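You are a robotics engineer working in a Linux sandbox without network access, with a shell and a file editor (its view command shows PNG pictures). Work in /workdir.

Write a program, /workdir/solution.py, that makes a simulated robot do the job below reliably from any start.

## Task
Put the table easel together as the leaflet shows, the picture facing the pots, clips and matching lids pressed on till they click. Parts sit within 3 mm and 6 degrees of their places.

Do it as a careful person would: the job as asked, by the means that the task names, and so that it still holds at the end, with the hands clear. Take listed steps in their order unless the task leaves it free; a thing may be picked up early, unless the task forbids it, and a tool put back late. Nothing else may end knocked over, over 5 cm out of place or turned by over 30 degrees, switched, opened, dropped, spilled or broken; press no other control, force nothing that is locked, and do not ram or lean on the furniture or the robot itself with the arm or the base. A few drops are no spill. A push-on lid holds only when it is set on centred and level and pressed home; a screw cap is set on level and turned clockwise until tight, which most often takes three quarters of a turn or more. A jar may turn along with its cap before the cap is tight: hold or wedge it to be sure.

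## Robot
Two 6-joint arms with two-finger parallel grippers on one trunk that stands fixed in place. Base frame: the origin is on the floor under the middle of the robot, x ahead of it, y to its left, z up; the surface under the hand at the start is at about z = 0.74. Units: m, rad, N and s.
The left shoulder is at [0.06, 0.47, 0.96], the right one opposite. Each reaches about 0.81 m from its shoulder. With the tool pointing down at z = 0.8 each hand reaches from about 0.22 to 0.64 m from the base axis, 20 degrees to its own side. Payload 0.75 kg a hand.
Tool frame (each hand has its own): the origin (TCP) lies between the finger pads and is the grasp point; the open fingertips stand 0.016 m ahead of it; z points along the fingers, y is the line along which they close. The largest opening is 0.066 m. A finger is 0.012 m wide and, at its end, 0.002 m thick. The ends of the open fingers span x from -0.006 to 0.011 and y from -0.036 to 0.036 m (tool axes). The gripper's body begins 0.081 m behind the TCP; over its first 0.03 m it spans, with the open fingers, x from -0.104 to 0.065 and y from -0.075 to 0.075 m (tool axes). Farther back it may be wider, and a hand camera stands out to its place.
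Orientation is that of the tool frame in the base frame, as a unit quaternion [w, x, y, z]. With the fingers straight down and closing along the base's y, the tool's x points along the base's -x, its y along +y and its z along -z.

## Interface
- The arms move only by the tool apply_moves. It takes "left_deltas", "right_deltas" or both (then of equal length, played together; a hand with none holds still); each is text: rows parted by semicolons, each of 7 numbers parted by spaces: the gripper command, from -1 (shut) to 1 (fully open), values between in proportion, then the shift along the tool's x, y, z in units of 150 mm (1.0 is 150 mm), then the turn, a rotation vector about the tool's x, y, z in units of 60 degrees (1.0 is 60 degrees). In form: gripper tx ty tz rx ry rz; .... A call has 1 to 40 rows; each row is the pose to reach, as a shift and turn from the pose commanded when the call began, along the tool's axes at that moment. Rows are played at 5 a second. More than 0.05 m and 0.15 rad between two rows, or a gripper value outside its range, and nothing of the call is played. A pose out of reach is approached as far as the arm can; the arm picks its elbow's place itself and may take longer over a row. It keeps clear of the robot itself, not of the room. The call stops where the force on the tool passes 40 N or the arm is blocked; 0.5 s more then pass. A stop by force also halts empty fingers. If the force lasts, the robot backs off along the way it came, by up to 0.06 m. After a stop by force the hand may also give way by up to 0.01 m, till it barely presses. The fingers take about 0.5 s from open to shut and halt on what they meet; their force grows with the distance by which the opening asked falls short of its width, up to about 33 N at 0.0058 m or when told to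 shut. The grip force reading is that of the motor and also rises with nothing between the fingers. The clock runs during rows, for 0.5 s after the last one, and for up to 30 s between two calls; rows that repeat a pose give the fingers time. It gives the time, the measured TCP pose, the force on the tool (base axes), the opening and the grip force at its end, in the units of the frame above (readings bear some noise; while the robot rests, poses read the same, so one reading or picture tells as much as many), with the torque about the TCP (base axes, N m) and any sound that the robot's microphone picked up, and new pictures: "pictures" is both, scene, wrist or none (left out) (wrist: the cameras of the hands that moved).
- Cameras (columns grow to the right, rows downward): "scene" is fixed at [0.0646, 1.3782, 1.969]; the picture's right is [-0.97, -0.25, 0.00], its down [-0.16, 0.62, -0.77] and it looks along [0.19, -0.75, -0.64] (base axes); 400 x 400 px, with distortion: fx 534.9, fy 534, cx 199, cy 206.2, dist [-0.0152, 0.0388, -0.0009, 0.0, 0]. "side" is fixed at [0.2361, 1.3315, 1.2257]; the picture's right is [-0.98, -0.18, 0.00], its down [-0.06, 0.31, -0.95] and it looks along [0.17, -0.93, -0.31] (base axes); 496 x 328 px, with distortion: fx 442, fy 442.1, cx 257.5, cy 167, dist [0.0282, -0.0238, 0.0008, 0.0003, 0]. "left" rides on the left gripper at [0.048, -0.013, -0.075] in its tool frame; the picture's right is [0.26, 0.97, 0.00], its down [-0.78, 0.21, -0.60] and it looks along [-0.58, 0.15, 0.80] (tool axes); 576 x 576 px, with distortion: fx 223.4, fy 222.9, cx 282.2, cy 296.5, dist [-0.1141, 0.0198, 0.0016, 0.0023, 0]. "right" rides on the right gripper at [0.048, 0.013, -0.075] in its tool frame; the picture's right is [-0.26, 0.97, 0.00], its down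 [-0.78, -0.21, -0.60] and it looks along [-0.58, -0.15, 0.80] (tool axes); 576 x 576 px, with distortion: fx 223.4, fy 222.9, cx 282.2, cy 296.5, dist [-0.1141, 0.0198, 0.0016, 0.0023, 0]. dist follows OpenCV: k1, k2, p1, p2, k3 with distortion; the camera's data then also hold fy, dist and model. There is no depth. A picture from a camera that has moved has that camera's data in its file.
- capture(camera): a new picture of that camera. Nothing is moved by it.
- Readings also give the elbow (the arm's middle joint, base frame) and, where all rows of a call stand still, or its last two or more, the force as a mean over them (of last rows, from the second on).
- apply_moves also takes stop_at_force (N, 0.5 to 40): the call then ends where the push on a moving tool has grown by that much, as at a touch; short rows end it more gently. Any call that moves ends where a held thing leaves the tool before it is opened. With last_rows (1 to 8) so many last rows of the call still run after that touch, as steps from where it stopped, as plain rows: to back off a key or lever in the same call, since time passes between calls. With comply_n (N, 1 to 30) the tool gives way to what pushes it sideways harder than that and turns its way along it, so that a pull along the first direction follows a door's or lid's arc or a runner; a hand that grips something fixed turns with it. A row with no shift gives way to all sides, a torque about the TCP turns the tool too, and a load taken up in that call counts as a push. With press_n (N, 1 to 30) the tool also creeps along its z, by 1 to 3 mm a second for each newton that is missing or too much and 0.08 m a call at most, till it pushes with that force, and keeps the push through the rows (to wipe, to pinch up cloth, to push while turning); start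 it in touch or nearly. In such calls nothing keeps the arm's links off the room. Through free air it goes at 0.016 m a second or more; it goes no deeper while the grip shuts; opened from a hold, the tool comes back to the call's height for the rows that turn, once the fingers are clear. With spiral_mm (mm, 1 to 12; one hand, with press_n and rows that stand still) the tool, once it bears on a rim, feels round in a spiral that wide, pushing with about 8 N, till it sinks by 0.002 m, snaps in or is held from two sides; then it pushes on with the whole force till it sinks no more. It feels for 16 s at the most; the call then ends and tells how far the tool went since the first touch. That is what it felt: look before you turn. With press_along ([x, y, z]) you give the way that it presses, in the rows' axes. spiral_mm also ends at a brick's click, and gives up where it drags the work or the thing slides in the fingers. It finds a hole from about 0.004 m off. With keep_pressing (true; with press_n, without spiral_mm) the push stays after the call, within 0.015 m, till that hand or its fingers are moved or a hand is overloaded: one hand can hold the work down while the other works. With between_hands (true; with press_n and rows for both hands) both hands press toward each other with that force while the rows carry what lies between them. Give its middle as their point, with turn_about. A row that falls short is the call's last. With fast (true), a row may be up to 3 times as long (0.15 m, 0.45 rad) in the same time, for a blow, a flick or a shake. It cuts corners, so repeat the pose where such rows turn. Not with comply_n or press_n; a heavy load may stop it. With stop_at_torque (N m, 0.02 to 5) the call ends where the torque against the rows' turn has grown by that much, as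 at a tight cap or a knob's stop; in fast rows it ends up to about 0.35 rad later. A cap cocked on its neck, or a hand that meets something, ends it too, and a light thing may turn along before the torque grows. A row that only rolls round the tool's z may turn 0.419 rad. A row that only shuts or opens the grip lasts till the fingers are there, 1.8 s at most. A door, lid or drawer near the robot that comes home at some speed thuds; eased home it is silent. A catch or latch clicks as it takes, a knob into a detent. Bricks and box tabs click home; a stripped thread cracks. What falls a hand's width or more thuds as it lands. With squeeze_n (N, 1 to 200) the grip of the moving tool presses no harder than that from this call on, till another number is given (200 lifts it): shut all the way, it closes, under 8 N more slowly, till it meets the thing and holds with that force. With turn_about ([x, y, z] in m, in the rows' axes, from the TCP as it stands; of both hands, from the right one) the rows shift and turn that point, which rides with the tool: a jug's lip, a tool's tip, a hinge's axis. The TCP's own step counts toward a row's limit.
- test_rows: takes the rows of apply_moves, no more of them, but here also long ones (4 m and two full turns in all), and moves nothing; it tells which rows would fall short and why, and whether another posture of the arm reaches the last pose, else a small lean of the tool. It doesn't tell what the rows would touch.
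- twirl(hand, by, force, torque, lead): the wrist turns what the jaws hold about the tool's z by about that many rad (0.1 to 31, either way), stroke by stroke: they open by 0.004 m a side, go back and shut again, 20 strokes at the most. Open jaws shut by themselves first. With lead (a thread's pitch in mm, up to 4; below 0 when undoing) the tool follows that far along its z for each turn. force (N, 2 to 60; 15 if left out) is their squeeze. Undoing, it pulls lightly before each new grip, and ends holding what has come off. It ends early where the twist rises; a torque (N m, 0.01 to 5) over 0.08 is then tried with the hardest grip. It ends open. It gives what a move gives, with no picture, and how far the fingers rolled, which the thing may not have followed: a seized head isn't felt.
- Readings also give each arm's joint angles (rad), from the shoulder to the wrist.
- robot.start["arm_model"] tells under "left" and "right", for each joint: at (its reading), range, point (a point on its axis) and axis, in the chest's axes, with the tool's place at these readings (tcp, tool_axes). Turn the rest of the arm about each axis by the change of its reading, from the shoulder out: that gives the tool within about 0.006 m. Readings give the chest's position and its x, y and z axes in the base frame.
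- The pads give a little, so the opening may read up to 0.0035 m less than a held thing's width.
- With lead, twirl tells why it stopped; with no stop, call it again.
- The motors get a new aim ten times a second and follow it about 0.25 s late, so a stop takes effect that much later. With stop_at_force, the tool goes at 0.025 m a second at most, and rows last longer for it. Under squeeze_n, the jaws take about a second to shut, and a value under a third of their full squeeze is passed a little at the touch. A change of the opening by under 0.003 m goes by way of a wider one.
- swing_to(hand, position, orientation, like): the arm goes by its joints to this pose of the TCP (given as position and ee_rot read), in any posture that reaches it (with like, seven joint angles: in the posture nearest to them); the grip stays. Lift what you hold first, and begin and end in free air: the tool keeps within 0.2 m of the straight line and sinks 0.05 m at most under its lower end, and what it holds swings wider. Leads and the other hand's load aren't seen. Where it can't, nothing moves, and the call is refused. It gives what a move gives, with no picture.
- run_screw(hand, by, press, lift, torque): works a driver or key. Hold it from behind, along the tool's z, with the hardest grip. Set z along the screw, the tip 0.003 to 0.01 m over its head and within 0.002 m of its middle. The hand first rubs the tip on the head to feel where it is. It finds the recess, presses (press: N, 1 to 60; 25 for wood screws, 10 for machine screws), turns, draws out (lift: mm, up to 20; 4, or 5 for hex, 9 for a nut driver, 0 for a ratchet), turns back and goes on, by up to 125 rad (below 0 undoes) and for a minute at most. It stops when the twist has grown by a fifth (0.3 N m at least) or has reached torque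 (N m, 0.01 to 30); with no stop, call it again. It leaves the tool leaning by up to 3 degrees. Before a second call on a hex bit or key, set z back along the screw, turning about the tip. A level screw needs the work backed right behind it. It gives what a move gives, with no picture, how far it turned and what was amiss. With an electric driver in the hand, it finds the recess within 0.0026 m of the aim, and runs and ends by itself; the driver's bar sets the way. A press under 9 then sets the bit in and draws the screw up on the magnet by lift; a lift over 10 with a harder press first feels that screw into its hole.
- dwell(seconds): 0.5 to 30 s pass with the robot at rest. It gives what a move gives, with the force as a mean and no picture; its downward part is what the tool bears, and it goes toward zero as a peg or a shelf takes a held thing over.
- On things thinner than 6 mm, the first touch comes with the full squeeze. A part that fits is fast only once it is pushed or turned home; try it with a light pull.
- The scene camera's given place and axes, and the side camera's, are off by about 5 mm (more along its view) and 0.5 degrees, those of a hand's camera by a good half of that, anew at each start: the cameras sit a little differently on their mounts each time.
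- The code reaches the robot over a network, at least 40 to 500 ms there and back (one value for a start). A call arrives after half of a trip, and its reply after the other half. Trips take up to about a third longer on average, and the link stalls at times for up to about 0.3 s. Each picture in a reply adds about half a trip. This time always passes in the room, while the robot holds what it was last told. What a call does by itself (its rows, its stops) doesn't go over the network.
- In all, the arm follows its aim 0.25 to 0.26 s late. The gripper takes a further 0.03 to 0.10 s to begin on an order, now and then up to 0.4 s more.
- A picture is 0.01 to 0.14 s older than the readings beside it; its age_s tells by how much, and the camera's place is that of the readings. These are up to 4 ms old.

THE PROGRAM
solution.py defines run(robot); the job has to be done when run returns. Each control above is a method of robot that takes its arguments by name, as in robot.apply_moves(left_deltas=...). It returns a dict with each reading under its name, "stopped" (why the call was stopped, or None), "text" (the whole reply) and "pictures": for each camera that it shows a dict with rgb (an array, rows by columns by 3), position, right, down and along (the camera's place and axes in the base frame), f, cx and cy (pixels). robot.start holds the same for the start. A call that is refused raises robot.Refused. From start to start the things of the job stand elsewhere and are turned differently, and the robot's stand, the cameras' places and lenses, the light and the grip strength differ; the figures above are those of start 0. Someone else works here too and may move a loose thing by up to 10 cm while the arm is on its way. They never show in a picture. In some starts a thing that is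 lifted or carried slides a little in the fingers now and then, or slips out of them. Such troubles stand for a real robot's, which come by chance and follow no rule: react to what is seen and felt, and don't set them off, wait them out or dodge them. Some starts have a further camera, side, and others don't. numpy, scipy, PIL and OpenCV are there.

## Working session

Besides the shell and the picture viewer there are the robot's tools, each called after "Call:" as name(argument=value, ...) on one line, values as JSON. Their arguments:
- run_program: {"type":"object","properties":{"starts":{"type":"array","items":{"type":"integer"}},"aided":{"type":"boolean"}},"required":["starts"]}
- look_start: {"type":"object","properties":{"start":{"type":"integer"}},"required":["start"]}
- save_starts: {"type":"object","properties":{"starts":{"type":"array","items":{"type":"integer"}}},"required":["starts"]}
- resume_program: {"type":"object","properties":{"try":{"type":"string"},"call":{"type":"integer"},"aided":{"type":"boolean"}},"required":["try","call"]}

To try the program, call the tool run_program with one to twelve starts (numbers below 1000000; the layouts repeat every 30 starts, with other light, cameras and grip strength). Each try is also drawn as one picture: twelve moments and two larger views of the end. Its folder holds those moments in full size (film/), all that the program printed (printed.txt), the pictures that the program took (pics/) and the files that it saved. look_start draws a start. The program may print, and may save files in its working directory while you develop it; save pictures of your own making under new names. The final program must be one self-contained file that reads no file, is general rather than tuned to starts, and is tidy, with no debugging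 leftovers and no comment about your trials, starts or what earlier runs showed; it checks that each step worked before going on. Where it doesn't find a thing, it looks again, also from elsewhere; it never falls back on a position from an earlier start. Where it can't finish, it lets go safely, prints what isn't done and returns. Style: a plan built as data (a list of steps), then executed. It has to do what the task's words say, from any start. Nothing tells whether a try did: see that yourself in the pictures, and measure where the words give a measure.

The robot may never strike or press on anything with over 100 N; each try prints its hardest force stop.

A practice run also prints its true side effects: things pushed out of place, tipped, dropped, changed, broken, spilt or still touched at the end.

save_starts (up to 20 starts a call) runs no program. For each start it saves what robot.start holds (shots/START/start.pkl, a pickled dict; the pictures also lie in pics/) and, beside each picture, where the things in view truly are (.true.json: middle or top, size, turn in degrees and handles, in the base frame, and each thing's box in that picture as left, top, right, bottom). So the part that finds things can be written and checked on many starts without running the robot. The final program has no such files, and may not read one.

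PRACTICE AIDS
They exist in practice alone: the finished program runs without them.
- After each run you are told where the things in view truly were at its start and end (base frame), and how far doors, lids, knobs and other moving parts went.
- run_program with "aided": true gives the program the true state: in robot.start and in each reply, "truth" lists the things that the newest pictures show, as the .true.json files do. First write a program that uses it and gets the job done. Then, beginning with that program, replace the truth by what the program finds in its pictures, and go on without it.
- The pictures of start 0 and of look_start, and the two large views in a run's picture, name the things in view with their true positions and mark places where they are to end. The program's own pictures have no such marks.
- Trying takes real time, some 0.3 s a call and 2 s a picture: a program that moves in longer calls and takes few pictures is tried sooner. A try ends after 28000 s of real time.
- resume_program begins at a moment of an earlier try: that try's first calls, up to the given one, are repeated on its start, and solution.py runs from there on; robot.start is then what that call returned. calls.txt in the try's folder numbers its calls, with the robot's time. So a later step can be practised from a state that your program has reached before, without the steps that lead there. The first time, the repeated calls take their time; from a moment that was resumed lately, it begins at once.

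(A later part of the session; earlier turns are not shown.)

```bash
cd /workdir && cat src/e_view.py src/f_match.py src/f_seek.py
```

```text
# ---------------------------------------------------------------- pictures

TABLE_BLUE = np.array([130, 152, 178])
COLOURS = {  # hue (degrees), saturation and brightness, each from and to, in a light that makes the table TABLE_BLUE
    'blue': ((195, 255), (0.1, 0.5), (-0.8, 1)),
    'green': ((97, 135), (0.3, 3), (-3, 0.3)),
    'yellow': ((70, 100), (0.3, 5), (-1.2, 1)),
    'orange': ((25, 66), (0.5, 4), (-1.3, 1)),
    'red': ((-15, 20), (0.3, 4), (-1.5, 1)),
    'brown': ((10, 60), (0.07, 0.8), (-1.6, 0)),
    'grey': ((170, 290), (0, 0.3), (-3, -0.45)),
    'dark': ((0, 360), (0, 0.4), (-4, -0.45)),
    'pale': ((10, 100), (0, 3), (-0.9, 1)),
    'bright': ((25, 100), (0, 0.7), (0, 1))}


def named_likeness(colour, levels):
    red, green, blue = np.moveaxis(levels, -1, 0)
    hues, saturations, brightnesses = COLOURS[colour]
    saturation, hue = np.hypot(red - green, green - blue), np.arctan2(green - blue, red - green) / DEG
    brightness = np.maximum(np.maximum(red, green), blue) - np.log(TABLE_BLUE[2], dtype=np.float32)
    off_hue = np.maximum(abs((hue - sum(hues) / 2 + 180) % 360 - 180) - (hues[1] - hues[0]) / 2, 0) * DEG
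    beyond = lambda value, low, high: value - np.clip(value, low, high)
    return np.exp(-(off_hue * saturation / (0.03 + 0.06 * saturation)) ** 2 - (beyond(saturation, *saturations) / 0.07) ** 2
                  - (beyond(brightness, *brightnesses) / 0.12) ** 2)


class View:
    """A picture with its camera's lens and pose."""

    def __init__(self, picture):
        self.rgb, self.T, self.blue = np.ascontiguousarray(picture['rgb']), np.eye(4), TABLE_BLUE
        self.focal = np.array([picture['f'], picture.get('fy', picture['f'])])
        self.centre = np.array([picture['cx'], picture['cy']]) - 0.7
        self.lens = np.array(picture['dist'], float)
        self.size = np.array(self.rgb.shape[1::-1])
        self.free = np.ones(self.rgb.shape[:2], np.uint8)

    def project(self, points, T=None):
        """Pixels of points; those behind the camera or far to its side land outside the picture."""
        T = self.T if T is None else T
        local = (points - T[:3, 3]) @ T[:3, :3]
        depth = np.maximum(local[..., 2], np.hypot(local[..., 0], local[..., 1]) / 2.5 + 1e-9)
        x, y = local[..., 0] / depth, local[..., 1] / depth
        k1, k2, p1, p2, k3 = self.lens
        r = x * x + y * y
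        gain = 1 + r * (k1 + r * (k2 + r * k3))
        bent = [x * gain + 2 * p1 * x * y + p2 * (r + 2 * x * x), y * gain + p1 * (r + 2 * y * y) + 2 * p2 * x * y]
        return np.stack(bent, -1) * self.focal + self.centre

    def shows(self, pixels, border=4):
        inside = ((pixels > border) & (pixels < self.size - 1 - border)).all(-1)
        column, row = np.moveaxis(np.where(inside[..., None], pixels + 0.5, 0).astype(int), -1, 0)
        return inside & (self.free[row, column] > 0)

    def colours(self, points):
        """The colours at those points that the picture shows, and which these are."""
        pixels = self.project(points)
        shown = self.shows(pixels)
        column, row = (pixels[shown] + 0.5).astype(int).T
        return self.rgb[row, column], shown

    def likeness(self, colour, rgb):
        """How much colours of this picture are like a named one, from 0 to 1; overexposed ones may be brighter than they read."""
        levels = np.log((np.maximum(rgb, 0, dtype=np.float32) + 4) * (TABLE_BLUE / (self.blue + 4)).astype(np.float32))
        likeness, clipped = named_likeness(colour, levels), (rgb > 249).any(-1)
        for more in ((0.3, 0.3, 0), (0.45, 0.15, 0), (0.15, 0.1, 0)):
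            likeness[clipped] = np.maximum(likeness[clipped], named_likeness(colour, levels[clipped] + (rgb[clipped] > 249) * more))
        return likeness

    def outline(self, shape, T, blockers=(), spacing=4):
        """The visible edge points of a shape: their numbers, pixels, normals in the picture, and which lie on its rim."""
        eye = apply(inv(T), self.T[:3, 3])[0]
        sight = eye - shape.points
        front, other = dot(shape.normals, sight) > 0, dot(shape.others, sight) > 0
        rim = (front != other) & shape.convex
        length = shape.lengths * norm(np.cross(shape.tangents, sight), axis=1) / dot(sight, sight) * self.focal[0]
        chosen = np.flatnonzero((rim | front & other & shape.sharp) & (shape.ranks < length / spacing))
        chosen = chosen[self.shows(self.project(apply(T, shape.points[chosen])))]
        for body, place in [(shape, T), *blockers]:
            local = apply(inv(place), np.vstack([self.T[:3, 3], apply(T, shape.points[chosen])]))
            chosen = chosen[~body.hides(local[0], local[1:])]
        points = shape.points[chosen]
        pixels = self.project(apply(T, points))
        along = unit(self.project(apply(T, points + shape.tangents[chosen] * 1e-5)) - pixels)
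        normals = along[:, ::-1] * [1, -1]
        outward = np.cross(shape.tangents[chosen], sight[chosen])
        outward *= np.sign(dot(outward, shape.normals[chosen] + shape.others[chosen]))[:, None]
        normals[dot(normals, self.project(apply(T, points + outward * 1e-4)) - pixels) < 0] *= -1
        past = points + unit(outward) * norm(sight[chosen], axis=1)[:, None] / self.focal[0]
        return chosen, pixels, normals, rim[chosen] & ~shape.hides(eye, eye + 3 * (past - eye))

    def peaks(self, colour, pixels, normals, rim, reach):
        """Edges along each normal, per half pixel: their exact offsets, and from 0 to 1 how well they suit a thing of this colour."""
        steps = np.arange(-np.ceil(reach) - 2, np.ceil(reach) + 2.1, 0.5)
        lines, across = pixels[:, None] + normals[:, None] * steps[:, None], normals[:, None, ::-1] * [1, -1]
        profiles = sum(cv2.remap(self.rgb, (lines + k * across).astype(np.float32), None, cv2.INTER_CUBIC,
                                 borderMode=cv2.BORDER_REPLICATE).astype(np.float32) for k in (-1, 0, 1)) / 3
        slope = norm(gaussian_filter1d(profiles, 1.3, axis=1, order=1), axis=2)[:, 3:-3] * 2
        before, here, after = slope[:, :-2], slope[:, 1:-1], slope[:, 2:]
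        exact = steps[4:-4] + np.clip(0.25 * (before - after) / np.minimum(before - 2 * here + after, -1e-6), -0.3, 0.3)
        strength = ((here >= before) & (here > after) & (here > 3)) * here ** 2 / (here ** 2 + 45)
        if colour not in (None, 'pale', 'bright'):
            likeness = self.likeness('dark' if colour == 'grey' else colour, profiles)
            inside, outside = np.maximum(likeness[:, :-8], likeness[:, 2:-6]), likeness[:, 8:]
            strength *= 0.25 + 0.75 * np.where(rim[:, None], inside * (1 - 0.4 * outside), np.maximum(inside, outside))
        return exact, strength

    def hide(self, points):
        """Takes the hull of these points out of what the picture shows."""
        pixels = self.project(points[(points - self.T[:3, 3]) @ self.T[:3, 2] > 0])
        if len(pixels) > 2:
            hull = cv2.convexHull(pixels.astype(np.int32))
            cv2.polylines(cv2.fillConvexPoly(self.free, hull, 0), [hull], True, 0, 9)

    def hide_balls(self, centres, radii):
        ranges = norm(centres - self.T[:3, 3], axis=1)
        ahead = (centres - self.T[:3, 3]) @ self.T[:3, 2] > 0.4 * ranges
        for pixel, radius in zip(self.project(centres[ahead]), (radii / ranges)[ahead] * self.focal[0]):
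            cv2.circle(self.free, pixel.astype(int).tolist(), int(1.15 * radius) + 2, 0, -1)


# ---------------------------------------------------------------- fitting shapes to pictures

def edge_points(view, kind, T, blockers, origin):
    """A thing's edge points in a picture, without those that could be mixed up with a parallel edge close by: their
    pixels and normals, which lie on its rim, and how far each moves along its normal per twist about an origin."""
    index, pixels, normals, rim = view.outline(kind.shape, T, blockers)
    i, j = cKDTree(pixels).query_pairs(4.5, output_type='ndarray').T
    gap = abs(dot(pixels[i] - pixels[j], normals[i]))
    close = (gap > 0.5) & (gap < 2.8) & (abs(dot(normals[i], normals[j])) > 0.95)
    keep = rim | ~np.isin(np.arange(len(index)), np.r_[i[close], j[close]])
    points, pixels, normals = apply(T, kind.shape.points[index[keep]]), pixels[keep], normals[keep]
    slope = np.stack([dot(view.project(points + axis * 1e-6) - pixels, normals) * 1e6 for axis in np.eye(3)], 1)
    return pixels, normals, rim[keep], np.hstack([slope, np.cross(points - origin, slope)])


def search(slopes, exact, strength, sd, count=240):
    """The twist under which most edge points meet an edge of the picture.

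    Many guesses each pair one point after another with an edge, taking next a point that they are still unsure
    of; now and then the guesses that fit all points best replace the others."""
    reach = (strength.shape[1] - 1) / 4
    twists, covariances = np.zeros((count, 6)), np.tile(np.diag(sd ** 2), (count, 1, 1))
    each, points = np.arange(count), np.arange(len(slopes))
    for blur in (5, 3.5, 2.5, 2):
        for _ in range(5):
            offered = RANDOM.integers(len(slopes), size=(count, 7))
            pulls = slopes[offered] @ covariances
            variances = dot(pulls, slopes[offered]) + 1.2
            best = each, variances.argmax(1)
            point, pull, variance = offered[best], pulls[best], variances[best][:, None]
            surprise = exact[point] - dot(slopes[point], twists)[:, None]
            odds = np.cumsum(strength[point] ** 2 * np.exp(-surprise ** 2 / variance / 2), 1)
            drawn = (odds < RANDOM.random((count, 1)) * (odds[:, -1:] + 0.08)).sum(1)
            gain = pull / variance * (drawn < odds.shape[1])[:, None]
            twists += gain * surprise[each, np.minimum(drawn, odds.shape[1] - 1)][:, None]
            covariances -= gain[:, :, None] * pull[:, None]
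        table = np.pad(strength, ((0, 0), (12, 12)))
        table = np.max([np.roll(table, k, 1) * np.exp(-(k / blur) ** 2) for k in range(-6, 7)], 0)
        columns = np.clip(np.rint((twists @ slopes.T + reach) * 2 + 12).astype(int), 0, table.shape[1] - 1)
        merit = table[points, columns].mean(1) - 0.004 * ((twists / sd) ** 2).sum(1)
        keep = np.argsort(-merit)[each % (count // 5)]
        twists, covariances = twists[keep], covariances[keep]
    return twists[0]


def match(views, parts, sd, blockers=(), pivot=None):
    """The motion that brings the edges of some parts (kind and pose) onto those of the pictures.

    It is sought within a few standard deviations, which hold in the pivot's frame, or else about the first part's origin."""
    start = pivot = pose(parts[0][1][:3, 3]) if pivot is None else pivot
    for scale in (1, 0.4, 0.16):
        motion = pivot @ inv(start)
        bodies = [(kind.shape, motion @ T) for kind, T in parts]
        seen = [(view, kind, edge_points(view, kind, motion @ T, [*blockers, *bodies[:k], *bodies[k + 1:]], pivot[:3, 3]))
                for view in views for k, (kind, T) in enumerate(parts)]
        slopes = np.vstack([points[3] for *_, points in seen]) @ np.kron(np.eye(2), pivot[:3, :3])
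        if len(slopes) < 10:
            break
        reach = min(2.2 * np.percentile(norm(slopes * sd * scale, axis=1), 80), 40) + 2
        if scale == 1 or reach > 5:
            peaks = [view.peaks(kind.colour, *points[:3], reach) for view, kind, points in seen if len(points[0])]
            pivot = pivot @ nudge(np.eye(4), search(slopes, *np.hstack(peaks), sd * scale))
    return pivot @ inv(start)


class Sighting:
    """A thing fitted to one picture from a pose that is nearly right: how well it fits, and what that tells about its pose."""

    def __init__(self, view, kind, T, sd, blockers=()):
        self.view, self.camera, self.T, self.quality, self.count = view, view.T, T, 0, 0
        for reach in (2.5, 1.6):
            pixels, normals, rim, slopes = edge_points(view, kind, self.T, blockers, self.T[:3, 3])
            if len(pixels) < 10:
                return
            exact, strength = view.peaks(kind.colour, pixels, normals, rim, reach)
            nearest = np.arange(len(pixels)), (strength * np.exp(-(exact / reach) ** 2)).argmax(1)
            offsets, strength, twist = exact[nearest], strength[nearest], np.zeros(6)
            for _ in range(4):
                weights = strength / (1 + ((offsets - slopes @ twist) * 3 / reach) ** 2)
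                information, pull = slopes.T * weights @ slopes, slopes.T * weights @ offsets
                twist = np.linalg.solve(information + np.diag(sd ** -2), pull + twist_to(self.T, T) / sd ** 2)
            self.T = nudge(self.T, twist)
        self.count = len(pixels)
        self.quality = np.mean(np.minimum(strength * 2, 1) * np.exp(-((offsets - slopes @ twist) / 1.1) ** 2))
        self.covariance = np.linalg.inv(information + np.diag(spread(100, 100) ** -2))
        self.best = self.covariance @ (pull - information @ twist)
        self.weigh(spread(0.05, 0.02))

    def weigh(self, slack):
        """Prepares `misfit` for a camera whose pose is unsure by so much."""
        lever = np.eye(6)
        lever[:3, 3:] = np.cross(self.T[:3, 3] - self.camera[:3, 3], np.eye(3))
        self.root = np.linalg.inv(np.linalg.cholesky(self.covariance + lever * slack ** 2 @ lever.T))
        return self

    def misfit(self, camera, T):
        """How far the picture disagrees with the camera and the thing being at these poses, in standard deviations."""
        return self.root @ (twist_to(self.T, self.camera @ inv(camera) @ T) - self.best)


def adjust(spreads, misfits):
    """The corrections, each about as large as its spread, under which the misfits are least."""
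    sd = np.array(spreads)
    fit = least_squares(lambda x: np.concatenate([x, *misfits(x.reshape(sd.shape) * sd)]), np.zeros(sd.size),
                        loss='soft_l1', f_scale=2, ftol=1e-3, max_nfev=15, x_scale=10)
    return fit.x.reshape(sd.shape) * sd


def locate(views, kind, T, sd, blockers=()):
    """The pose near T that fits several pictures best, its quality from 0 to 1, and how many edge points tell so."""
    found = match(views, [(kind, T)], sd, blockers) @ T
    slack = spread(1, 0.2)
    sightings = [Sighting(view, kind, found, np.minimum(sd, spread(1.5, 1)), blockers) for view in views]
    sightings = [sighting.weigh(slack) for sighting in sightings if sighting.count]
    if not sightings:
        return T, 0, 0
    counts = np.array([sighting.count for sighting in sightings])
    quality = np.average([sighting.quality for sighting in sightings], weights=np.sqrt(counts))
    twist, = adjust([sd], lambda x: [sighting.misfit(sighting.camera, nudge(T, x[0])) for sighting in sightings])
    return nudge(T, twist), quality, counts.sum()


# ---------------------------------------------------------------- finding things anywhere on the table

CELL = 5 * MM
GRID = np.stack(np.meshgrid(np.arange(0.1, 1.1, CELL), np.arange(-0.8, 0.8, CELL), [TABLE], indexing='ij'), -1)[:, :, 0]
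LEVELS = np.array([6, 16, 28, 40, 70, 110]) * MM


def cells_under(points):
    return tuple(np.moveaxis(np.clip(np.rint((points - GRID[0, 0])[..., :2] / CELL).astype(int), 0, np.subtract(GRID.shape[:2], 1)), -1, 0))


def blockers_of(things):
    return [(thing.kind.shape, thing.T) for thing in things]


def clearest(views, kind, T, blockers, most=4):
    """Those few views that show most of a thing."""
    counts = np.array([len(view.outline(kind.shape, T, blockers)[0]) for view in views])
    return [views[k] for k in np.argsort(-counts)[:most] if counts[k] >= max(10, counts.max() / 4)]


def collide(one, other):
    """Whether two things would be in each other; parts may sit in slots and wells."""
    slotted = {one.kind, other.kind} & {BASE, BLOCK, REST} or one.carrier or other.carrier
    gaps = np.min([distances(apply(one.T, one.kind.skin), solid) for solid in other.boxes()], 0)
    same = one.kind.shape is other.kind.shape and np.mean(gaps < 0.002) > 0.55
    return same or gaps.min() < (-0.018 if slotted else -0.004)


def painted(views, colour, T, points, facing):
    """How much these points on a face have this colour, in the views that see that face."""
    views = [view for view in views if (view.T[:3, 3] - apply(T, points)[0]) @ T[:3, :3] @ facing > 0]
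    return np.concatenate([[0], *[view.likeness(colour, view.colours(apply(T, points))[0]) for view in views]]).mean()


def front_shown(views, kind, T):
    return painted(views, 'yellow', T, np.insert(circle(-35, 84, 19), 1, -3, axis=1) * MM, -Y) if kind is PICTURE else 0


def slot_shown(view, T, blockers):
    """How much the mouth of a clip's slot stands out from the ribs beside it, less what is expected of a plain face."""
    mouth = np.array([(15 * s, 0, z, s, 0, 0) for s in (-1, 1) for z in range(3, 15, 2)] + [(x, 0, 0, 0, 0, -1) for x in range(-11, 12, 2)])
    points, eye = apply(T, mouth[:, :3] * MM), view.T[:3, 3]
    pixels = view.project(points + np.outer([0, -6.7, 6.7], T[:3, 1])[:, None] * MM)
    facing = dot(unit(eye - points), mouth[:, 3:] @ T[:3, :3].T)
    seen = (facing > 0.2) & view.shows(pixels).all(0)
    for shape, place in blockers:
        seen &= ~shape.hides(apply(inv(place), eye)[0], apply(inv(place), points))
    levels = np.log(cv2.remap(view.rgb, pixels.astype(np.float32), None, cv2.INTER_LINEAR).mean(2) + 10)
    contrast = np.minimum(abs(levels[1:] - levels[0]).min(0) / 0.12, 2)
    return (seen * facing * (contrast - 1)).sum() * 0.17 / norm(eye - T[:3, 3])


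def slot_turned(views, T, blockers, doubt=0):
    """A clip's outline is the same whichever narrow face its slot opens to: T, turned to where the pictures show the slot."""
    poses = T @ pose(CLIP.shape.middle) @ spin(Y, np.arange(4) * np.pi / 2) @ pose(-CLIP.shape.middle)
    scores = [sum(slot_shown(view, turned, blockers) for view in views) + turned[2, 2] for turned in poses]
    return poses[np.argmax(np.add(scores, [doubt, 0, 0, 0]))]


class Evidence:
    """Maps of an area of the table, at several heights, of how well the pictures agree on a colour."""

    def __init__(self, views, known=(), area=np.ones(GRID.shape[:2], bool)):
        self.views, self.known, self.area, self.samples = views, list(known), area, {}

    def sample(self, view, level, pale):
        """Cells that a view shows at a height with the table behind them (for pale things, the bare table), and their colours."""
        if (view, level, pale) not in self.samples:
            cells, eye = np.flatnonzero(self.area), view.T[:3, 3]
            points = GRID.reshape(-1, 3)[cells] + Z * level
            landing = eye + (points - eye) * (eye[2] - TABLE) / max(eye[2] - TABLE - level, 0.01)
            keep = np.flatnonzero(self.area[cells_under(landing)] & view.shows(view.project(points)))
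            for thing in self.known:
                if pale or thing.kind.shape.high[2] > 0.1:
                    local = apply(inv(thing.T), np.vstack([eye, (landing if pale else points)[keep]]))
                    keep = keep[~thing.kind.shape.hides(local[0], local[1:])]
            self.samples[view, level, pale] = cells[keep].astype(np.int32), view.colours(points[keep])[0]
        return self.samples[view, level, pale]

    def of(self, colour, level):
        total, weight = np.zeros(self.area.size), np.full(self.area.size, 0.2)
        for view in self.views:
            cells, rgb = self.sample(view, level, colour == 'pale')
            rays = view.T[:3, 3] - GRID.reshape(-1, 3)[cells] - Z * level
            worth = abs(rays[:, 2]) / (0.2 + norm(rays, axis=1)) ** 2
            total[cells] += worth * view.likeness(colour, rgb)
            weight[cells] += worth
        agreed = (total / weight).reshape(self.area.shape).astype(np.float32)
        for solid in [solid for thing in self.known for solid in thing.boxes()]:
            agreed[distances(GRID + Z * level, solid) < 4 * MM] = 0
        return agreed

    def table(self):
        """The cells that belong to the table."""
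        blue = cv2.morphologyEx((self.of('blue', 0) > 0.5).astype(np.uint8), cv2.MORPH_OPEN, np.ones((5, 5)))
        _, labels, sizes, _ = cv2.connectedComponentsWithStats(blue)
        cells = np.argwhere(blue * (sizes[labels, cv2.CC_STAT_AREA] > 1500))
        if not len(cells):
            raise Trouble('the table is not in view')
        corners = cv2.boxPoints(cv2.minAreaRect(cells[:, ::-1].astype(np.int32)))
        return cv2.erode(cv2.fillConvexPoly(np.zeros_like(blue), np.rint(corners).astype(np.int32), 1), np.ones((5, 5))) > 0

    def guesses(self, kind):
        """The poses at which a thing's colour fills its outline and stops there, each after its score, best first."""
        reach = np.arange(-int(kind.shape.radius / CELL) - 5, int(kind.shape.radius / CELL) + 6) * CELL
        patch = np.stack(np.meshgrid(reach, reach, [TABLE], indexing='ij'), -1)[:, :, 0]
        found = []
        for lying, stance in enumerate(kind.stances):
            height = 0.02 if kind is LEAFLET else apply(stance, kind.skin)[:, 2].max() - TABLE
            levels = {LEVELS[abs(LEVELS - share * height).argmin()] for share in (0.35, 0.75)}
            maps = {level: self.of(kind.colour, level) for level in levels}
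            turns = 1 if lying else len(kind.symmetries)
            poses = spin(Z, np.arange(0, 360 / turns, 15 if turns > 2 else 10) * DEG) @ stance
            poses = shifted(poses, -apply(poses, kind.shape.middle)[:, 0] * [1, 1, 0])
            scores = np.zeros((len(poses), *GRID.shape[:2]), np.float32)
            for (score, T), level in itertools.product(zip(scores, poses), levels):
                gap = np.min([distances(patch + Z * min(level, height), solid) for solid in Thing(kind, T).boxes()], 0)
                inside, around = gap < 2.5 * MM, (gap > 10 * MM) & (gap < 24 * MM)
                score += cv2.filter2D(maps[level], -1, inside / inside.sum() - 0.8 * around / around.sum()) / len(levels)
            best = scores.max(0)
            for i, j in np.argwhere((best == cv2.dilate(best, np.ones((7, 7)))) & (best > 0.12)):
                T = shifted(poses[scores[:, i, j].argmax()], GRID[i, j] * [1, 1, 0])
                found.append((best[i, j] - 0.06 * bool(lying), T))
        if kind is PICTURE:
            rests = [thing.T for thing in self.known if thing.kind is REST] or [T for _, T in self.guesses(REST)[:1]]
            found += [(0.7, T @ spin(Z, turn * np.pi / 2) @ pose((0, 0.052, 0.004))) for T in rests for turn in range(4)]
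        return sorted(found, key=lambda guess: -guess[0])

    def find(self, kind, riders=(), tries=9):
        """A thing of this kind that is not known yet, or None. Riders are things that stand on it."""
        results = []
        for score, guess in self.guesses(kind)[:tries]:
            for T in ways_round(kind, guess):
                T, sd = self.seated(kind, T)
                blockers = blockers_of(self.known) + [(rider.kind.shape, T @ rider.relative) for rider in riders]
                views = clearest(self.views, kind, T, blockers)
                if views:
                    T, quality, count = locate(views, kind, T, sd, blockers)
                    T = slot_turned(views, T, blockers) if kind is CLIP else T
                    T, quality, count = locate(views, kind, T, sd / 2, blockers) if 0.4 < quality < 0.8 else (T, quality, count)
                    if quality > 0.48 and not any(collide(Thing(kind, T), thing) for thing in self.known):
                        likely = 0.3 * score + 0.15 * front_shown(views, kind, T) - 0.08 * (T[2, 2] < -0.7)
                        results.append((quality - 3 / count + likely, len(results), T))
            if results and max(results)[0] > 0.95:
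                break
        if results and max(results)[0] > 0.68:
            self.known.append(Thing(kind, max(results)[2]))
            self.known[-1].quality = sorted(r[0] for r in results)[::-1]  # DEV
            return self.known[-1]

    def seated(self, kind, T):
        """A guess lifted onto what may bear it, and how unsure it is."""
        if kind in (SIDE, PICTURE, RAIL):
            return shifted(T, Z * 0.01), spread([*(8 + 14 * abs(T[:2, 0]) * (kind is not SIDE)), 8], [4, 4, 6])
        if kind in (LEAFLET, BASE):
            return T, spread([15, 15, 2], [0.5, 0.5, 5])
        middle = apply(T, kind.shape.middle)[0]
        floors = [apply(thing.T, thing.kind.skin)[:, 2].max() for thing in self.known if thing.kind in (BASE, BLOCK, REST)
                  and distances(np.r_[middle[:2], TABLE + 0.005], thing.boxes()[0]) < 0]
        return (shifted(T, Z * (max(floors) - TABLE)), spread(7, [5, 5, 10])) if floors else (T, spread([6, 6, 1.5], [0.7, 0.7, 10]))


def ways_round(kind, T):
    """The poses of a thing that fill the same outline as T."""
    about_middle = lambda turn: T @ pose(kind.shape.middle) @ turn @ pose(-kind.shape.middle)
    if kind is RAIL and abs(T[2, 2]) > 0.7:
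        return [T, about_middle(spin(X, np.pi))]
    if kind.round and abs(T[2, 2]) > 0.7:
        return [T, about_middle(spin(X, np.pi))] if kind in LIDS.values() else [T]
    return [T, about_middle(spin(T[2, :3], np.pi / (2 if kind in (CLIP, BLOCK, REST) else 1)))]
```

```bash
cd /workdir && cat src/g_arm.py src/h_room.py
```

```text
# ---------------------------------------------------------------- an arm

STIFFNESS = np.array([200, 265, 227, 140, 100, 30])  # of the joints (N m per rad)
CALIBRATION_SPREAD = np.r_[np.array([1, 0.7, 0.7, 2.5, 2.5, 2.5]) * DEG, 1e-6, 0.02, 0.02, 0.03, 0.03, 1e-6,
                           spread([6, 6, 3], 0.2), spread(0.5, 0.3)]


class Arm(Chain):
    """An arm with its calibration. Poses are true ones, as far as the calibration knows."""

    def __init__(self, robot, name):
        super().__init__(1 if name == 'left' else -1)
        self.robot, self.name, self.partner = robot, name, None
        self.calibration = np.zeros(len(CALIBRATION_SPREAD))
        self.trim = np.eye(4)  # what the last pictures added to the calibration, good for poses nearby
        self.drift = np.zeros(6)  # by how much the last moves missed their goal
        self.opening, self.load, self.grip, self.blue, self.sure, self.clicks = OPEN, None, None, TABLE_BLUE, False, 0
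        self.note(robot.start)
        self.command = self.tool(self.q)
        self.given_mount = self.mount = inv(self.tool(self.q)) @ self.given_camera(robot.start['pictures'][name])

    @staticmethod
    def given_camera(picture):
        return frame(picture['position'], picture['right'], picture['down'], picture['along'])

    def note(self, reply):
        self.q = self.joints(pose(reply[self.name + '_position'], Rotation.from_quat(np.roll(reply[self.name + '_ee_rot'], -1)).as_rotvec()))
        self.width = reply[self.name + '_width']
        self.force = np.array(reply[self.name + '_ft_force'])  # DEV
        self.clicks += any(sound in line for line in reply['text'].splitlines() if line.startswith('heard') for sound in ('snap', 'click'))
        return reply

    def bent(self, q, calibration):
        return q + calibration[:6] + calibration[6:12] * self.levers(q)

    def stand(self, calibration):
        return self.trim @ pose(self.shoulder) @ pose(calibration[12:15], calibration[15:18]) @ pose(-self.shoulder)

    def true(self, q, calibration=None):
        calibration = self.calibration if calibration is None else calibration
        return self.stand(calibration) @ self.tool(self.bent(q, calibration))

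    def camera(self, q, calibration=None):
        calibration = self.calibration if calibration is None else calibration
        return self.true(q, calibration) @ pose(calibration[18:21], calibration[21:]) @ self.mount

    @property
    def T(self):
        return self.true(self.q)

    def solve(self, T):
        """The readings at which the tool is truly at T."""
        bent = self.joints(inv(self.stand(self.calibration)) @ T)
        q = bent - self.calibration[:6]
        return q + bent - self.bent(q, self.calibration)

    def ease(self, T):
        """How far within reach and the joints' limits poses are (m; negative beyond), and their joint angles."""
        q = self.solve(T)
        limits = np.minimum(q - LOWEST, HIGHEST - q).min(-1)
        stretch = np.maximum(self.stretch(self.tool(q)), self.stretch(inv(self.stand(self.calibration)) @ T))
        return np.minimum(np.maximum(REACH - stretch, (UTMOST_REACH - stretch) / 5), limits * 0.1), q

    def balls(self, q, width=None):
        """Centres and radii of balls that fill the gripper and the forearm."""
        hand = hand_balls(self.width if width is None else width)
        _, forearm, _, tool = self.links(self.bent(q, self.calibration))
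        stand = self.stand(self.calibration)
        centres = [apply(stand @ tool, hand[..., :3]), apply(stand @ forearm, np.outer([0, 0.07, 0.13, 0.19, 0.25], Z))]
        return np.concatenate(centres, -2), np.r_[hand.reshape(-1, *hand.shape[-2:])[0, :, 3], np.full(5, 0.042)]

    def swing(self, q):
        """Goes to joint angles in free air; unlike rows, this does not depend on the pose last commanded."""
        q = q - self.rest_offset(q, 0)
        T = self.tool(q)
        self.note(self.robot.swing_to(hand=self.name, position=T[:3, 3].tolist(), like=np.insert(q, 2, 0).tolist(),
                                      orientation=np.roll(Rotation.from_matrix(T[:3, :3]).as_quat(), 1).tolist()))
        self.command, self.sure = T, True

    def settle(self):
        """In free air, makes sure again of the pose last commanded."""
        if not self.sure:
            self.swing(self.q)

    def play(self, commands, **options):
        """Plays commanded tool poses as rows. Returns why it was stopped, if it was."""
        for first in range(0, len(commands), 40):
            chunk = commands[first:first + 40]
            steps = twist_to(np.eye(4), inv(self.command) @ chunk) / np.repeat([0.15, np.pi / 3], 3)
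            rows = ';'.join(' '.join('%.6f' % value for value in [2 * self.opening / OPEN - 1, *step]) for step in steps)
            reply = self.note(self.robot.apply_moves(**{self.name + '_deltas': rows}, **options))
            self.command = chunk[-1]
            if reply['stopped']:
                self.partner.note(reply)
                for arm in (self, self.partner):
                    arm.command, arm.sure = arm.tool(arm.q), False
                return reply['stopped']

    def follow(self, path, tendency=0, lead=0):
        """Goes through joint angles, commanding ahead of each by what the joints will trail."""
        steps = np.diff(np.vstack([self.q, path]), axis=0) * min(len(path), 4) + tendency
        aims = path + lead - self.rest_offset(path, np.clip(steps / 0.003, -1, 1))
        commands, last = [], self.q + (self.joints(self.command) - self.q + np.pi) % (2 * np.pi) - np.pi
        for aim in aims:
            distance, angle = apart(self.tool(last), self.tool(aim))
            commands.extend(np.linspace(last, aim, int(max(distance / 0.047, angle / 0.145)) + 2)[1:])
            last = aim
        return self.play(self.tool(np.array(commands)))

    def between(self, start, end, step=0.04):
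        """Joint angles evenly from start (left out) to end, with the tool moving about a step each time."""
        poses = self.tool(np.linspace(start, end, 9))
        distance, angle = apart(poses[:-1], poses[1:])
        return np.linspace(start, end, int(max(8 * distance.max(), 2.5 * angle.max(), 0.2 * abs(end - start).max()) / step) + 2)[1:]

    def line(self, T, step=0.02):
        """Moves the tool straight to a pose."""
        twist = twist_to(self.T, T)
        count = int(max(norm(twist[:3]), norm(twist[3:]) * 0.2) / step) + 1
        return self.follow(self.solve(nudge(self.T, np.outer(np.arange(1, count + 1) / count, twist))))

    def close_in(self, T, step=0.008):
        """Like `line`, for moves that go on in one direction: each makes up for what the earlier ones missed by."""
        stopped = self.line(nudge(T, -self.drift), step)
        self.drift = np.clip(self.drift + 0.4 * twist_to(T, self.T), -spread(5, 1), spread(5, 1))
        return stopped

    def press(self, poses, way, forces):
        """Goes through poses at which something may be in the way, pushing along a direction with a force (N) at each.

        The command leads by what that force bends each joint, so that the tool does not push sideways as well."""
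        poses = nudge(np.array(poses), -self.drift)
        path = self.solve(poses)
        pinch = lambda q: apply(self.true(q), PINCH[None])[..., 0, :]
        levers = (pinch(path[-1] + 1e-6 * np.eye(6)) - pinch(path[-1])) @ way * 1e6
        return self.follow(path, self.solve(shifted(poses, way * 0.003)) - path, np.outer(forces, levers / STIFFNESS))

    def fingers(self, opening, **options):
        self.opening = min(opening, OPEN)
        return self.play(self.tool(self.q - self.rest_offset(self.q, 0))[None], **options)

    def look(self, other):
        picture = self.robot.capture(camera=self.name)['pictures'][self.name]
        self.q = self.joints(self.given_camera(picture) @ inv(self.given_mount))
        view = View(picture)
        view.arm, view.q, view.hands = self, self.q, [(arm, arm.q, arm.width) for arm in (self, other)]
        return self.place(view)

    def place(self, view):
        """Gives a picture of this arm's its pose as now calibrated, and masks out this hand, the trunk and the other arm."""
        view.T, view.blue, view.free[:] = self.camera(view.q), self.blue, 1
        view.free[int(0.84 * view.size[1]):] = 0
        for (arm, q, width), sign in itertools.product(view.hands, (-1, 1)):
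            for part in finger(sign, width):
                view.hide(apply(arm.true(q), part))
        for x, y in itertools.product((0, 60, 120), range(-600, 600, 60)):
            view.hide(np.insert(rectangle(x, x + 60, y, y + 60), 2, 842, axis=1) * MM)
        other, q, width = view.hands[1]
        centres, radii = other.balls(q, width)
        view.hide_balls(centres[radii > 0], radii[radii > 0])
        return view

    def find_blue(self, views):
        """Learns how this camera shows the table: as the bluer half of what lies in the middle."""
        rgb = np.vstack([view.colours(GRID[40:120:2, 50:270:2])[0] for view in views]).astype(float)
        blueness = (rgb[:, 2] - rgb[:, 0]) / (rgb.sum(1) + 30)
        self.blue = np.median(rgb[blueness >= np.median(blueness)], 0)

    def find_camera(self, views):
        """Corrects the camera's place on the hand from where its pictures show the open fingertips."""
        shifts = []
        for view in views:
            bare = copy.copy(view)
            bare.T, bare.free = self.mount, np.ones_like(view.free)
            tips = match([bare], [(FINGERTIPS, np.eye(4))], spread(3.5, 0.01))
            shifts.append(Sighting(bare, FINGERTIPS, tips, spread(3.5, 0.01)).T[:3, 3])
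        self.mount = shifted(self.mount, -np.median(shifts, 0))


# ---------------------------------------------------------------- moving among the things

MARGIN = 0.022  # kept from all things while travelling
BACK = 0.06  # how far from a thing the hand begins to reach for it


def aimed(place, heading, lean, roll):
    """A tool pose that leans from straight down toward a heading (degrees)."""
    return pose(place) @ spin(Z, heading * DEG) @ spin(Y, np.pi - lean * DEG) @ spin(Z, roll * DEG)


class Route:
    """The search for a free way of one arm: a tree of joint angles grows from either end until the two meet."""
    WEIGHTS = np.array([0.5, 0.5, 0.4, 0.25, 0.3, 0.25])

    def __init__(self, room, arm, goal):
        self.room, self.arm, self.ends, self.solids = room, arm, np.array([arm.q, goal]), room.solids(arm.load)
        self.tools, self.space, self.caution = arm.true(self.ends), room.space(arm, self.ends, self.solids), 2

    def free(self, q):
        """Whether joint angles leave the margin, which narrows toward ends that lie in tight places, and keep a pot upright.

        As long as the caution is over 1, a load also has to stay low and well over the table."""
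        arm, caution = self.arm, min(self.caution, 1)
        away = norm(arm.true(q)[:, None, :3, 3] - self.tools[:, :3, 3], axis=2)
        needed = (self.space - np.maximum(0.15 * self.space, MM) + 0.2 * caution ** 2 * away).min(1)
        free = self.room.space(arm, q, self.solids) >= np.minimum(MARGIN * (1 + caution) / 2, needed)
        if arm.load and self.caution > 1:
            exposures = self.room.exposure(arm, np.vstack([self.ends, q]))
            free &= exposures[2:] < max(*exposures[:2], -0.03) + 0.03 + 0.25 * (2 - self.caution) ** 2
        if arm.load and arm.load.kind in POTS.values():
            tilts = np.arccos((arm.true(np.vstack([self.ends, q])) @ arm.load.relative)[:, 2, 2].clip(-1, 1))
            free &= tilts[2:] < tilts[:2].max() + 20 * DEG
        return free

    def advance(self, starts, targets):
        """How far the arm gets from each start toward its target."""
        legs = [np.vstack([start, self.arm.between(start, target, 0.012)]) for start, target in zip(starts, targets)]
        free = np.split(self.free(np.vstack(legs)), np.cumsum([len(leg) for leg in legs])[:-1])
        return np.array([leg[np.argmin([*each[1:], False])] for leg, each in zip(legs, free)])

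    def grow(self, tree, targets):
        """Adds branches toward some targets to a tree (a list of ways from its root) and returns them."""
        stems = [tree[k] for k in cdist(targets * self.WEIGHTS, [way[-1] * self.WEIGHTS for way in tree]).argmin(1)]
        branches = [[*stem, tip] for stem, tip in zip(stems, self.advance([stem[-1] for stem in stems], targets))]
        tree += [way for way in branches if (way[-1] != way[-2]).any()]
        return branches

    def targets(self, tree, count=60):
        """Joint angles drawn by chance, above the tree's tips and above the straight way."""
        arm, goal = self.arm, self.ends.sum(0) - tree[0][0]
        tips = np.array([tree[k][-1] for k in RANDOM.integers(len(tree), size=count)])
        share, size = RANDOM.uniform(-1, 1, (count, 1)).clip(0), RANDOM.uniform(0.2, 1, (count, 1))
        tools = arm.true(tips + share * (goal - tips))
        straight = (1 - share) * arm.true(tips)[:, :3, 3] + share * arm.true(goal)[:3, 3]
        tools = shifted(tools, (straight - tools[:, :3, 3]) * (arm.load is not None and self.caution > 1))
        scatter = RANDOM.normal(size=(count, 6)) * spread(35, 12) + np.pad(Z * 0.1 - tools[:, :3, 2] * 0.04, ((0, 0), (0, 3)))
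        ease, q = arm.ease(nudge(tools, scatter * size * (1 + share)))
        return np.vstack([goal, q[ease > 0][:12]])

    def shorten(self, way):
        kept = [0]
        while kept[-1] < len(way) - 1:
            later = way[kept[-1] + 1:]
            reached = (self.advance([way[kept[-1]]] * len(later), later) == later).all(1)
            kept.append(kept[-1] + 1 + np.flatnonzero(reached).max(initial=0))
        return way[kept]

    def find(self):
        """Joint angles to pass through, or None."""
        if (self.advance(self.ends[:1], self.ends[1:]) == self.ends[1]).all():
            return self.ends
        trees, found = [[[end]] for end in self.ends], []
        for turn, self.caution in enumerate(np.r_[np.linspace(2, 1, 20), np.linspace(1, 0, 30)]):
            own, other = trees[turn % 2], trees[1 - turn % 2]
            branches = self.grow(own, self.targets(own))
            for way, back in zip(branches, self.grow(other, np.array([way[-1] for way in branches]))):
                if (way[-1] == back[-1]).all():
                    found.append(np.array(way + back[-2::-1])[::1 - 2 * (turn % 2)])
            if found:
                length = lambda way: norm(np.diff(way, axis=0) * self.WEIGHTS, axis=1).sum()
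                return min(map(self.shorten, sorted(found, key=length)[:2]), key=length)


class Room:
    """The two arms and the things on the table, and ways for an arm to get about without touching any."""

    def __init__(self, robot):
        self.robot, self.arms, self.things = robot, [Arm(robot, 'right'), Arm(robot, 'left')], []
        self.unknown = []  # solids that fill places where there may be something
        self.table = np.ones(GRID.shape[:2], bool)
        self.arms[0].partner, self.arms[1].partner = self.arms[::-1]

    def all(self, *kinds):
        return [thing for thing in self.things if thing.kind in kinds]

    def on_table(self, points):
        return self.table[cells_under(points)]

    def exposure(self, arm, q):
        """For joint angles, by how much the arm's load is higher over the table than it is far from the table's edge."""
        middles = apply(arm.true(q) @ arm.load.relative, arm.load.kind.shape.middle[None])[:, 0]
        inland, outside = (cv2.distanceTransform(area.astype(np.uint8), cv2.DIST_L2, 3) * CELL for area in (self.table, ~self.table))
        return middles[:, 2] - TABLE - np.minimum(inland - outside, 0.25)[cells_under(middles)]

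    def solids(self, *without):
        return [TABLE_TOP, *TRUNK, *self.unknown, *[solid for thing in self.things if thing not in without for solid in thing.boxes()]]

    def space(self, arm, q, solids, width=None):
        """For joint angles, how far the arm and its load stay from the solids and from the other arm."""
        centres, radii = arm.balls(q, width)
        others, other_radii = arm.partner.balls(arm.partner.q)
        if arm.load:
            centres = np.concatenate([centres, apply(arm.true(q) @ arm.load.relative, arm.load.kind.skin)], 1)
            radii = np.r_[radii, np.zeros(len(arm.load.kind.skin))]
        least = clearance(centres, radii, solids)
        near = norm(centres - others.mean(0), axis=2).min(1) < 0.45
        gaps = cdist(centres[near, ::2].reshape(-1, 3), others[::2]) - other_radii[::2]
        least[near] = np.minimum(least[near], (gaps.min(1).reshape(-1, len(radii[::2])) - radii[::2]).min(1, initial=1) - 0.02)
        return least

    def route(self, arm, goal):
        return Route(self, arm, goal).find()

    def travel(self, arm, goal, nodes=None, short=0):
        """Goes to joint angles by a free way, or until the tool is so far short of them."""
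        arm.trim, arm.drift = np.eye(4), np.zeros(6)
        arm.settle()
        nodes = self.route(arm, goal) if nodes is None else nodes
        if nodes is None:
            raise Trouble(f'the {arm.name} arm finds no free way')
        path = np.vstack([np.vstack([arm.between(start, end), end]) for start, end in zip(nodes, nodes[1:])])[:-1]
        path = path[:max(1, (apart(arm.tool(path), arm.tool(goal))[0] >= short).sum())]
        stopped = arm.follow(path)
        if stopped or abs(arm.q - path[-1]).max() > 0.1:
            raise Trouble(f'the {arm.name} arm was held up' + (f': {stopped}' if stopped else ''))
        if apart(arm.T, arm.true(path[-1]))[0] > 0.011:
            print('  resync', arm.q - path[-1])  # DEV
            arm.swing(path[-1])

    def back_off(self, arm):
        """Draws a hand that is among the things straight back and up, as far as that brings it nearer to nothing."""
        ways = np.array([-arm.T[:3, 2] * back * (not arm.load) + Z * up for back in (0.09, 0.06, 0.03, 0) for up in (0.08, 0.04, 0.02, 0)])
        solids = self.solids(arm.load)
        least = min(self.space(arm, arm.q[None], solids)[0], MARGIN) - MM
        if least > 0.02 and arm.T[2, 3] > TABLE + 0.2:
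            return
        for way in ways[np.argsort(-norm(ways, axis=1))][:-1]:
            ease, q = arm.ease(shifted(arm.T, np.outer(np.linspace(0.15, 1, 8), way)))
            if ease.min() > -0.005 and self.space(arm, q, solids).min() > least:
                return arm.follow(q)

    def viewpoints(self, arm, points, ranges, without=(), liking=lambda directions: 0):
        """Joint angles from which the arm's camera shows these points well, best first."""
        middle = points.mean(0)
        azimuth, elevation, distance = [a.ravel() for a in np.meshgrid(np.arange(0, 360, 15) * DEG, np.arange(15, 90, 14) * DEG, ranges)]
        sights = spin(Z, azimuth) @ spin(Y, np.pi / 2 + elevation)
        eyes = middle - sights[:, :3, 2] * distance[:, None]
        cameras = shifted(sights, eyes)[:, None] @ spin(Z, np.arange(0, 360, 20) * DEG) @ spin(X, -28 * DEG)
        ease, q = arm.ease(cameras @ inv(arm.mount))
        usable = np.nonzero(ease > 0.005)
        space = np.full(ease.shape, -1.0)
        space[usable] = self.space(arm, q[usable], self.solids(arm.load), OPEN)
        merits = np.where(space > MARGIN, np.minimum(space, 0.035) * 5 + np.minimum(ease, 0.03) * 3 - 0.06 * abs(q - arm.q).max(-1), -9)
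        centres, radii = arm.partner.balls(arm.partner.q)
        found = []
        for k in np.flatnonzero(merits.max(1) > -9):
            rays = points - eyes[k]
            along = np.clip((centres - eyes[k]) @ rays.T / dot(rays, rays), 0, 1)
            hidden = (norm(centres[:, None] - eyes[k] - along[..., None] * rays, axis=2) < radii[:, None] + 3 * MM).any(0)
            hidden |= distances(eyes[k] + np.multiply.outer(np.linspace(0, 1, 20), rays), TRUNK[0]).min(0) < 0.012
            for shape, T in blockers_of(thing for thing in self.things if thing not in without):
                local = apply(inv(T), np.vstack([eyes[k], points]))
                hidden |= shape.hides(local[0], local[1:])
            merit = merits[k].max() + 1.5 * (1 - hidden.mean()) - 0.5 * np.log(distance[k]) + liking(-sights[k, :3, 2])
            found.append((merit, k, q[k, merits[k].argmax()]))
        return [q for *_, q in sorted(found, reverse=True)]

    def visit(self, arm, choices):
        """Goes to the first of some joint angles that can be got to; False if none can."""
        for q in choices[:4]:
            nodes = self.route(arm, q)
            if nodes is not None:
                self.travel(arm, q, nodes)
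                return True
        return False

    def holds(self, arm, kind, T, rise, solids, grips=slice(None), askew=False, sways=()):
        """How much room and reach (m; none if negative) each grip leaves for a thing at T, under each of its variants.

        The hand comes or goes open along its fingers, and shut along `rise`. It also needs room to sway the thing."""
        count = len(kind.variants if askew else kind.symmetries)
        tools, *swayed = [(T @ kind.variants[:count] @ sway)[:, None] @ kind.grips[grips] for sway in (np.eye(4), *sways)]
        ease, q = arm.ease(np.array([tools, tools @ pose(-Z * BACK / 2), tools @ pose(-Z * BACK), shifted(tools, rise), *swayed]))
        merits = np.minimum(ease[:4].min(0) / 2, 0.012)
        merits[len(kind.symmetries):, kind.widths[grips] > 0.01] = -1
        own = [] if kind is BASE else Thing(kind, T).boxes()
        for k in range(len(q)):
            usable = np.nonzero(merits > 0)
            if len(usable[0]):
                centres, radii = arm.balls(q[k][usable], kind.widths[grips][usable[1]] + kind.gapes[usable[0]])
                space = np.minimum(clearance(centres, radii, solids, 0.015), 3 * clearance(centres, radii, own[:9 * (k < 3)], 0.005))
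                merits[usable] = np.minimum(merits[usable], space - MM)
        return merits
```

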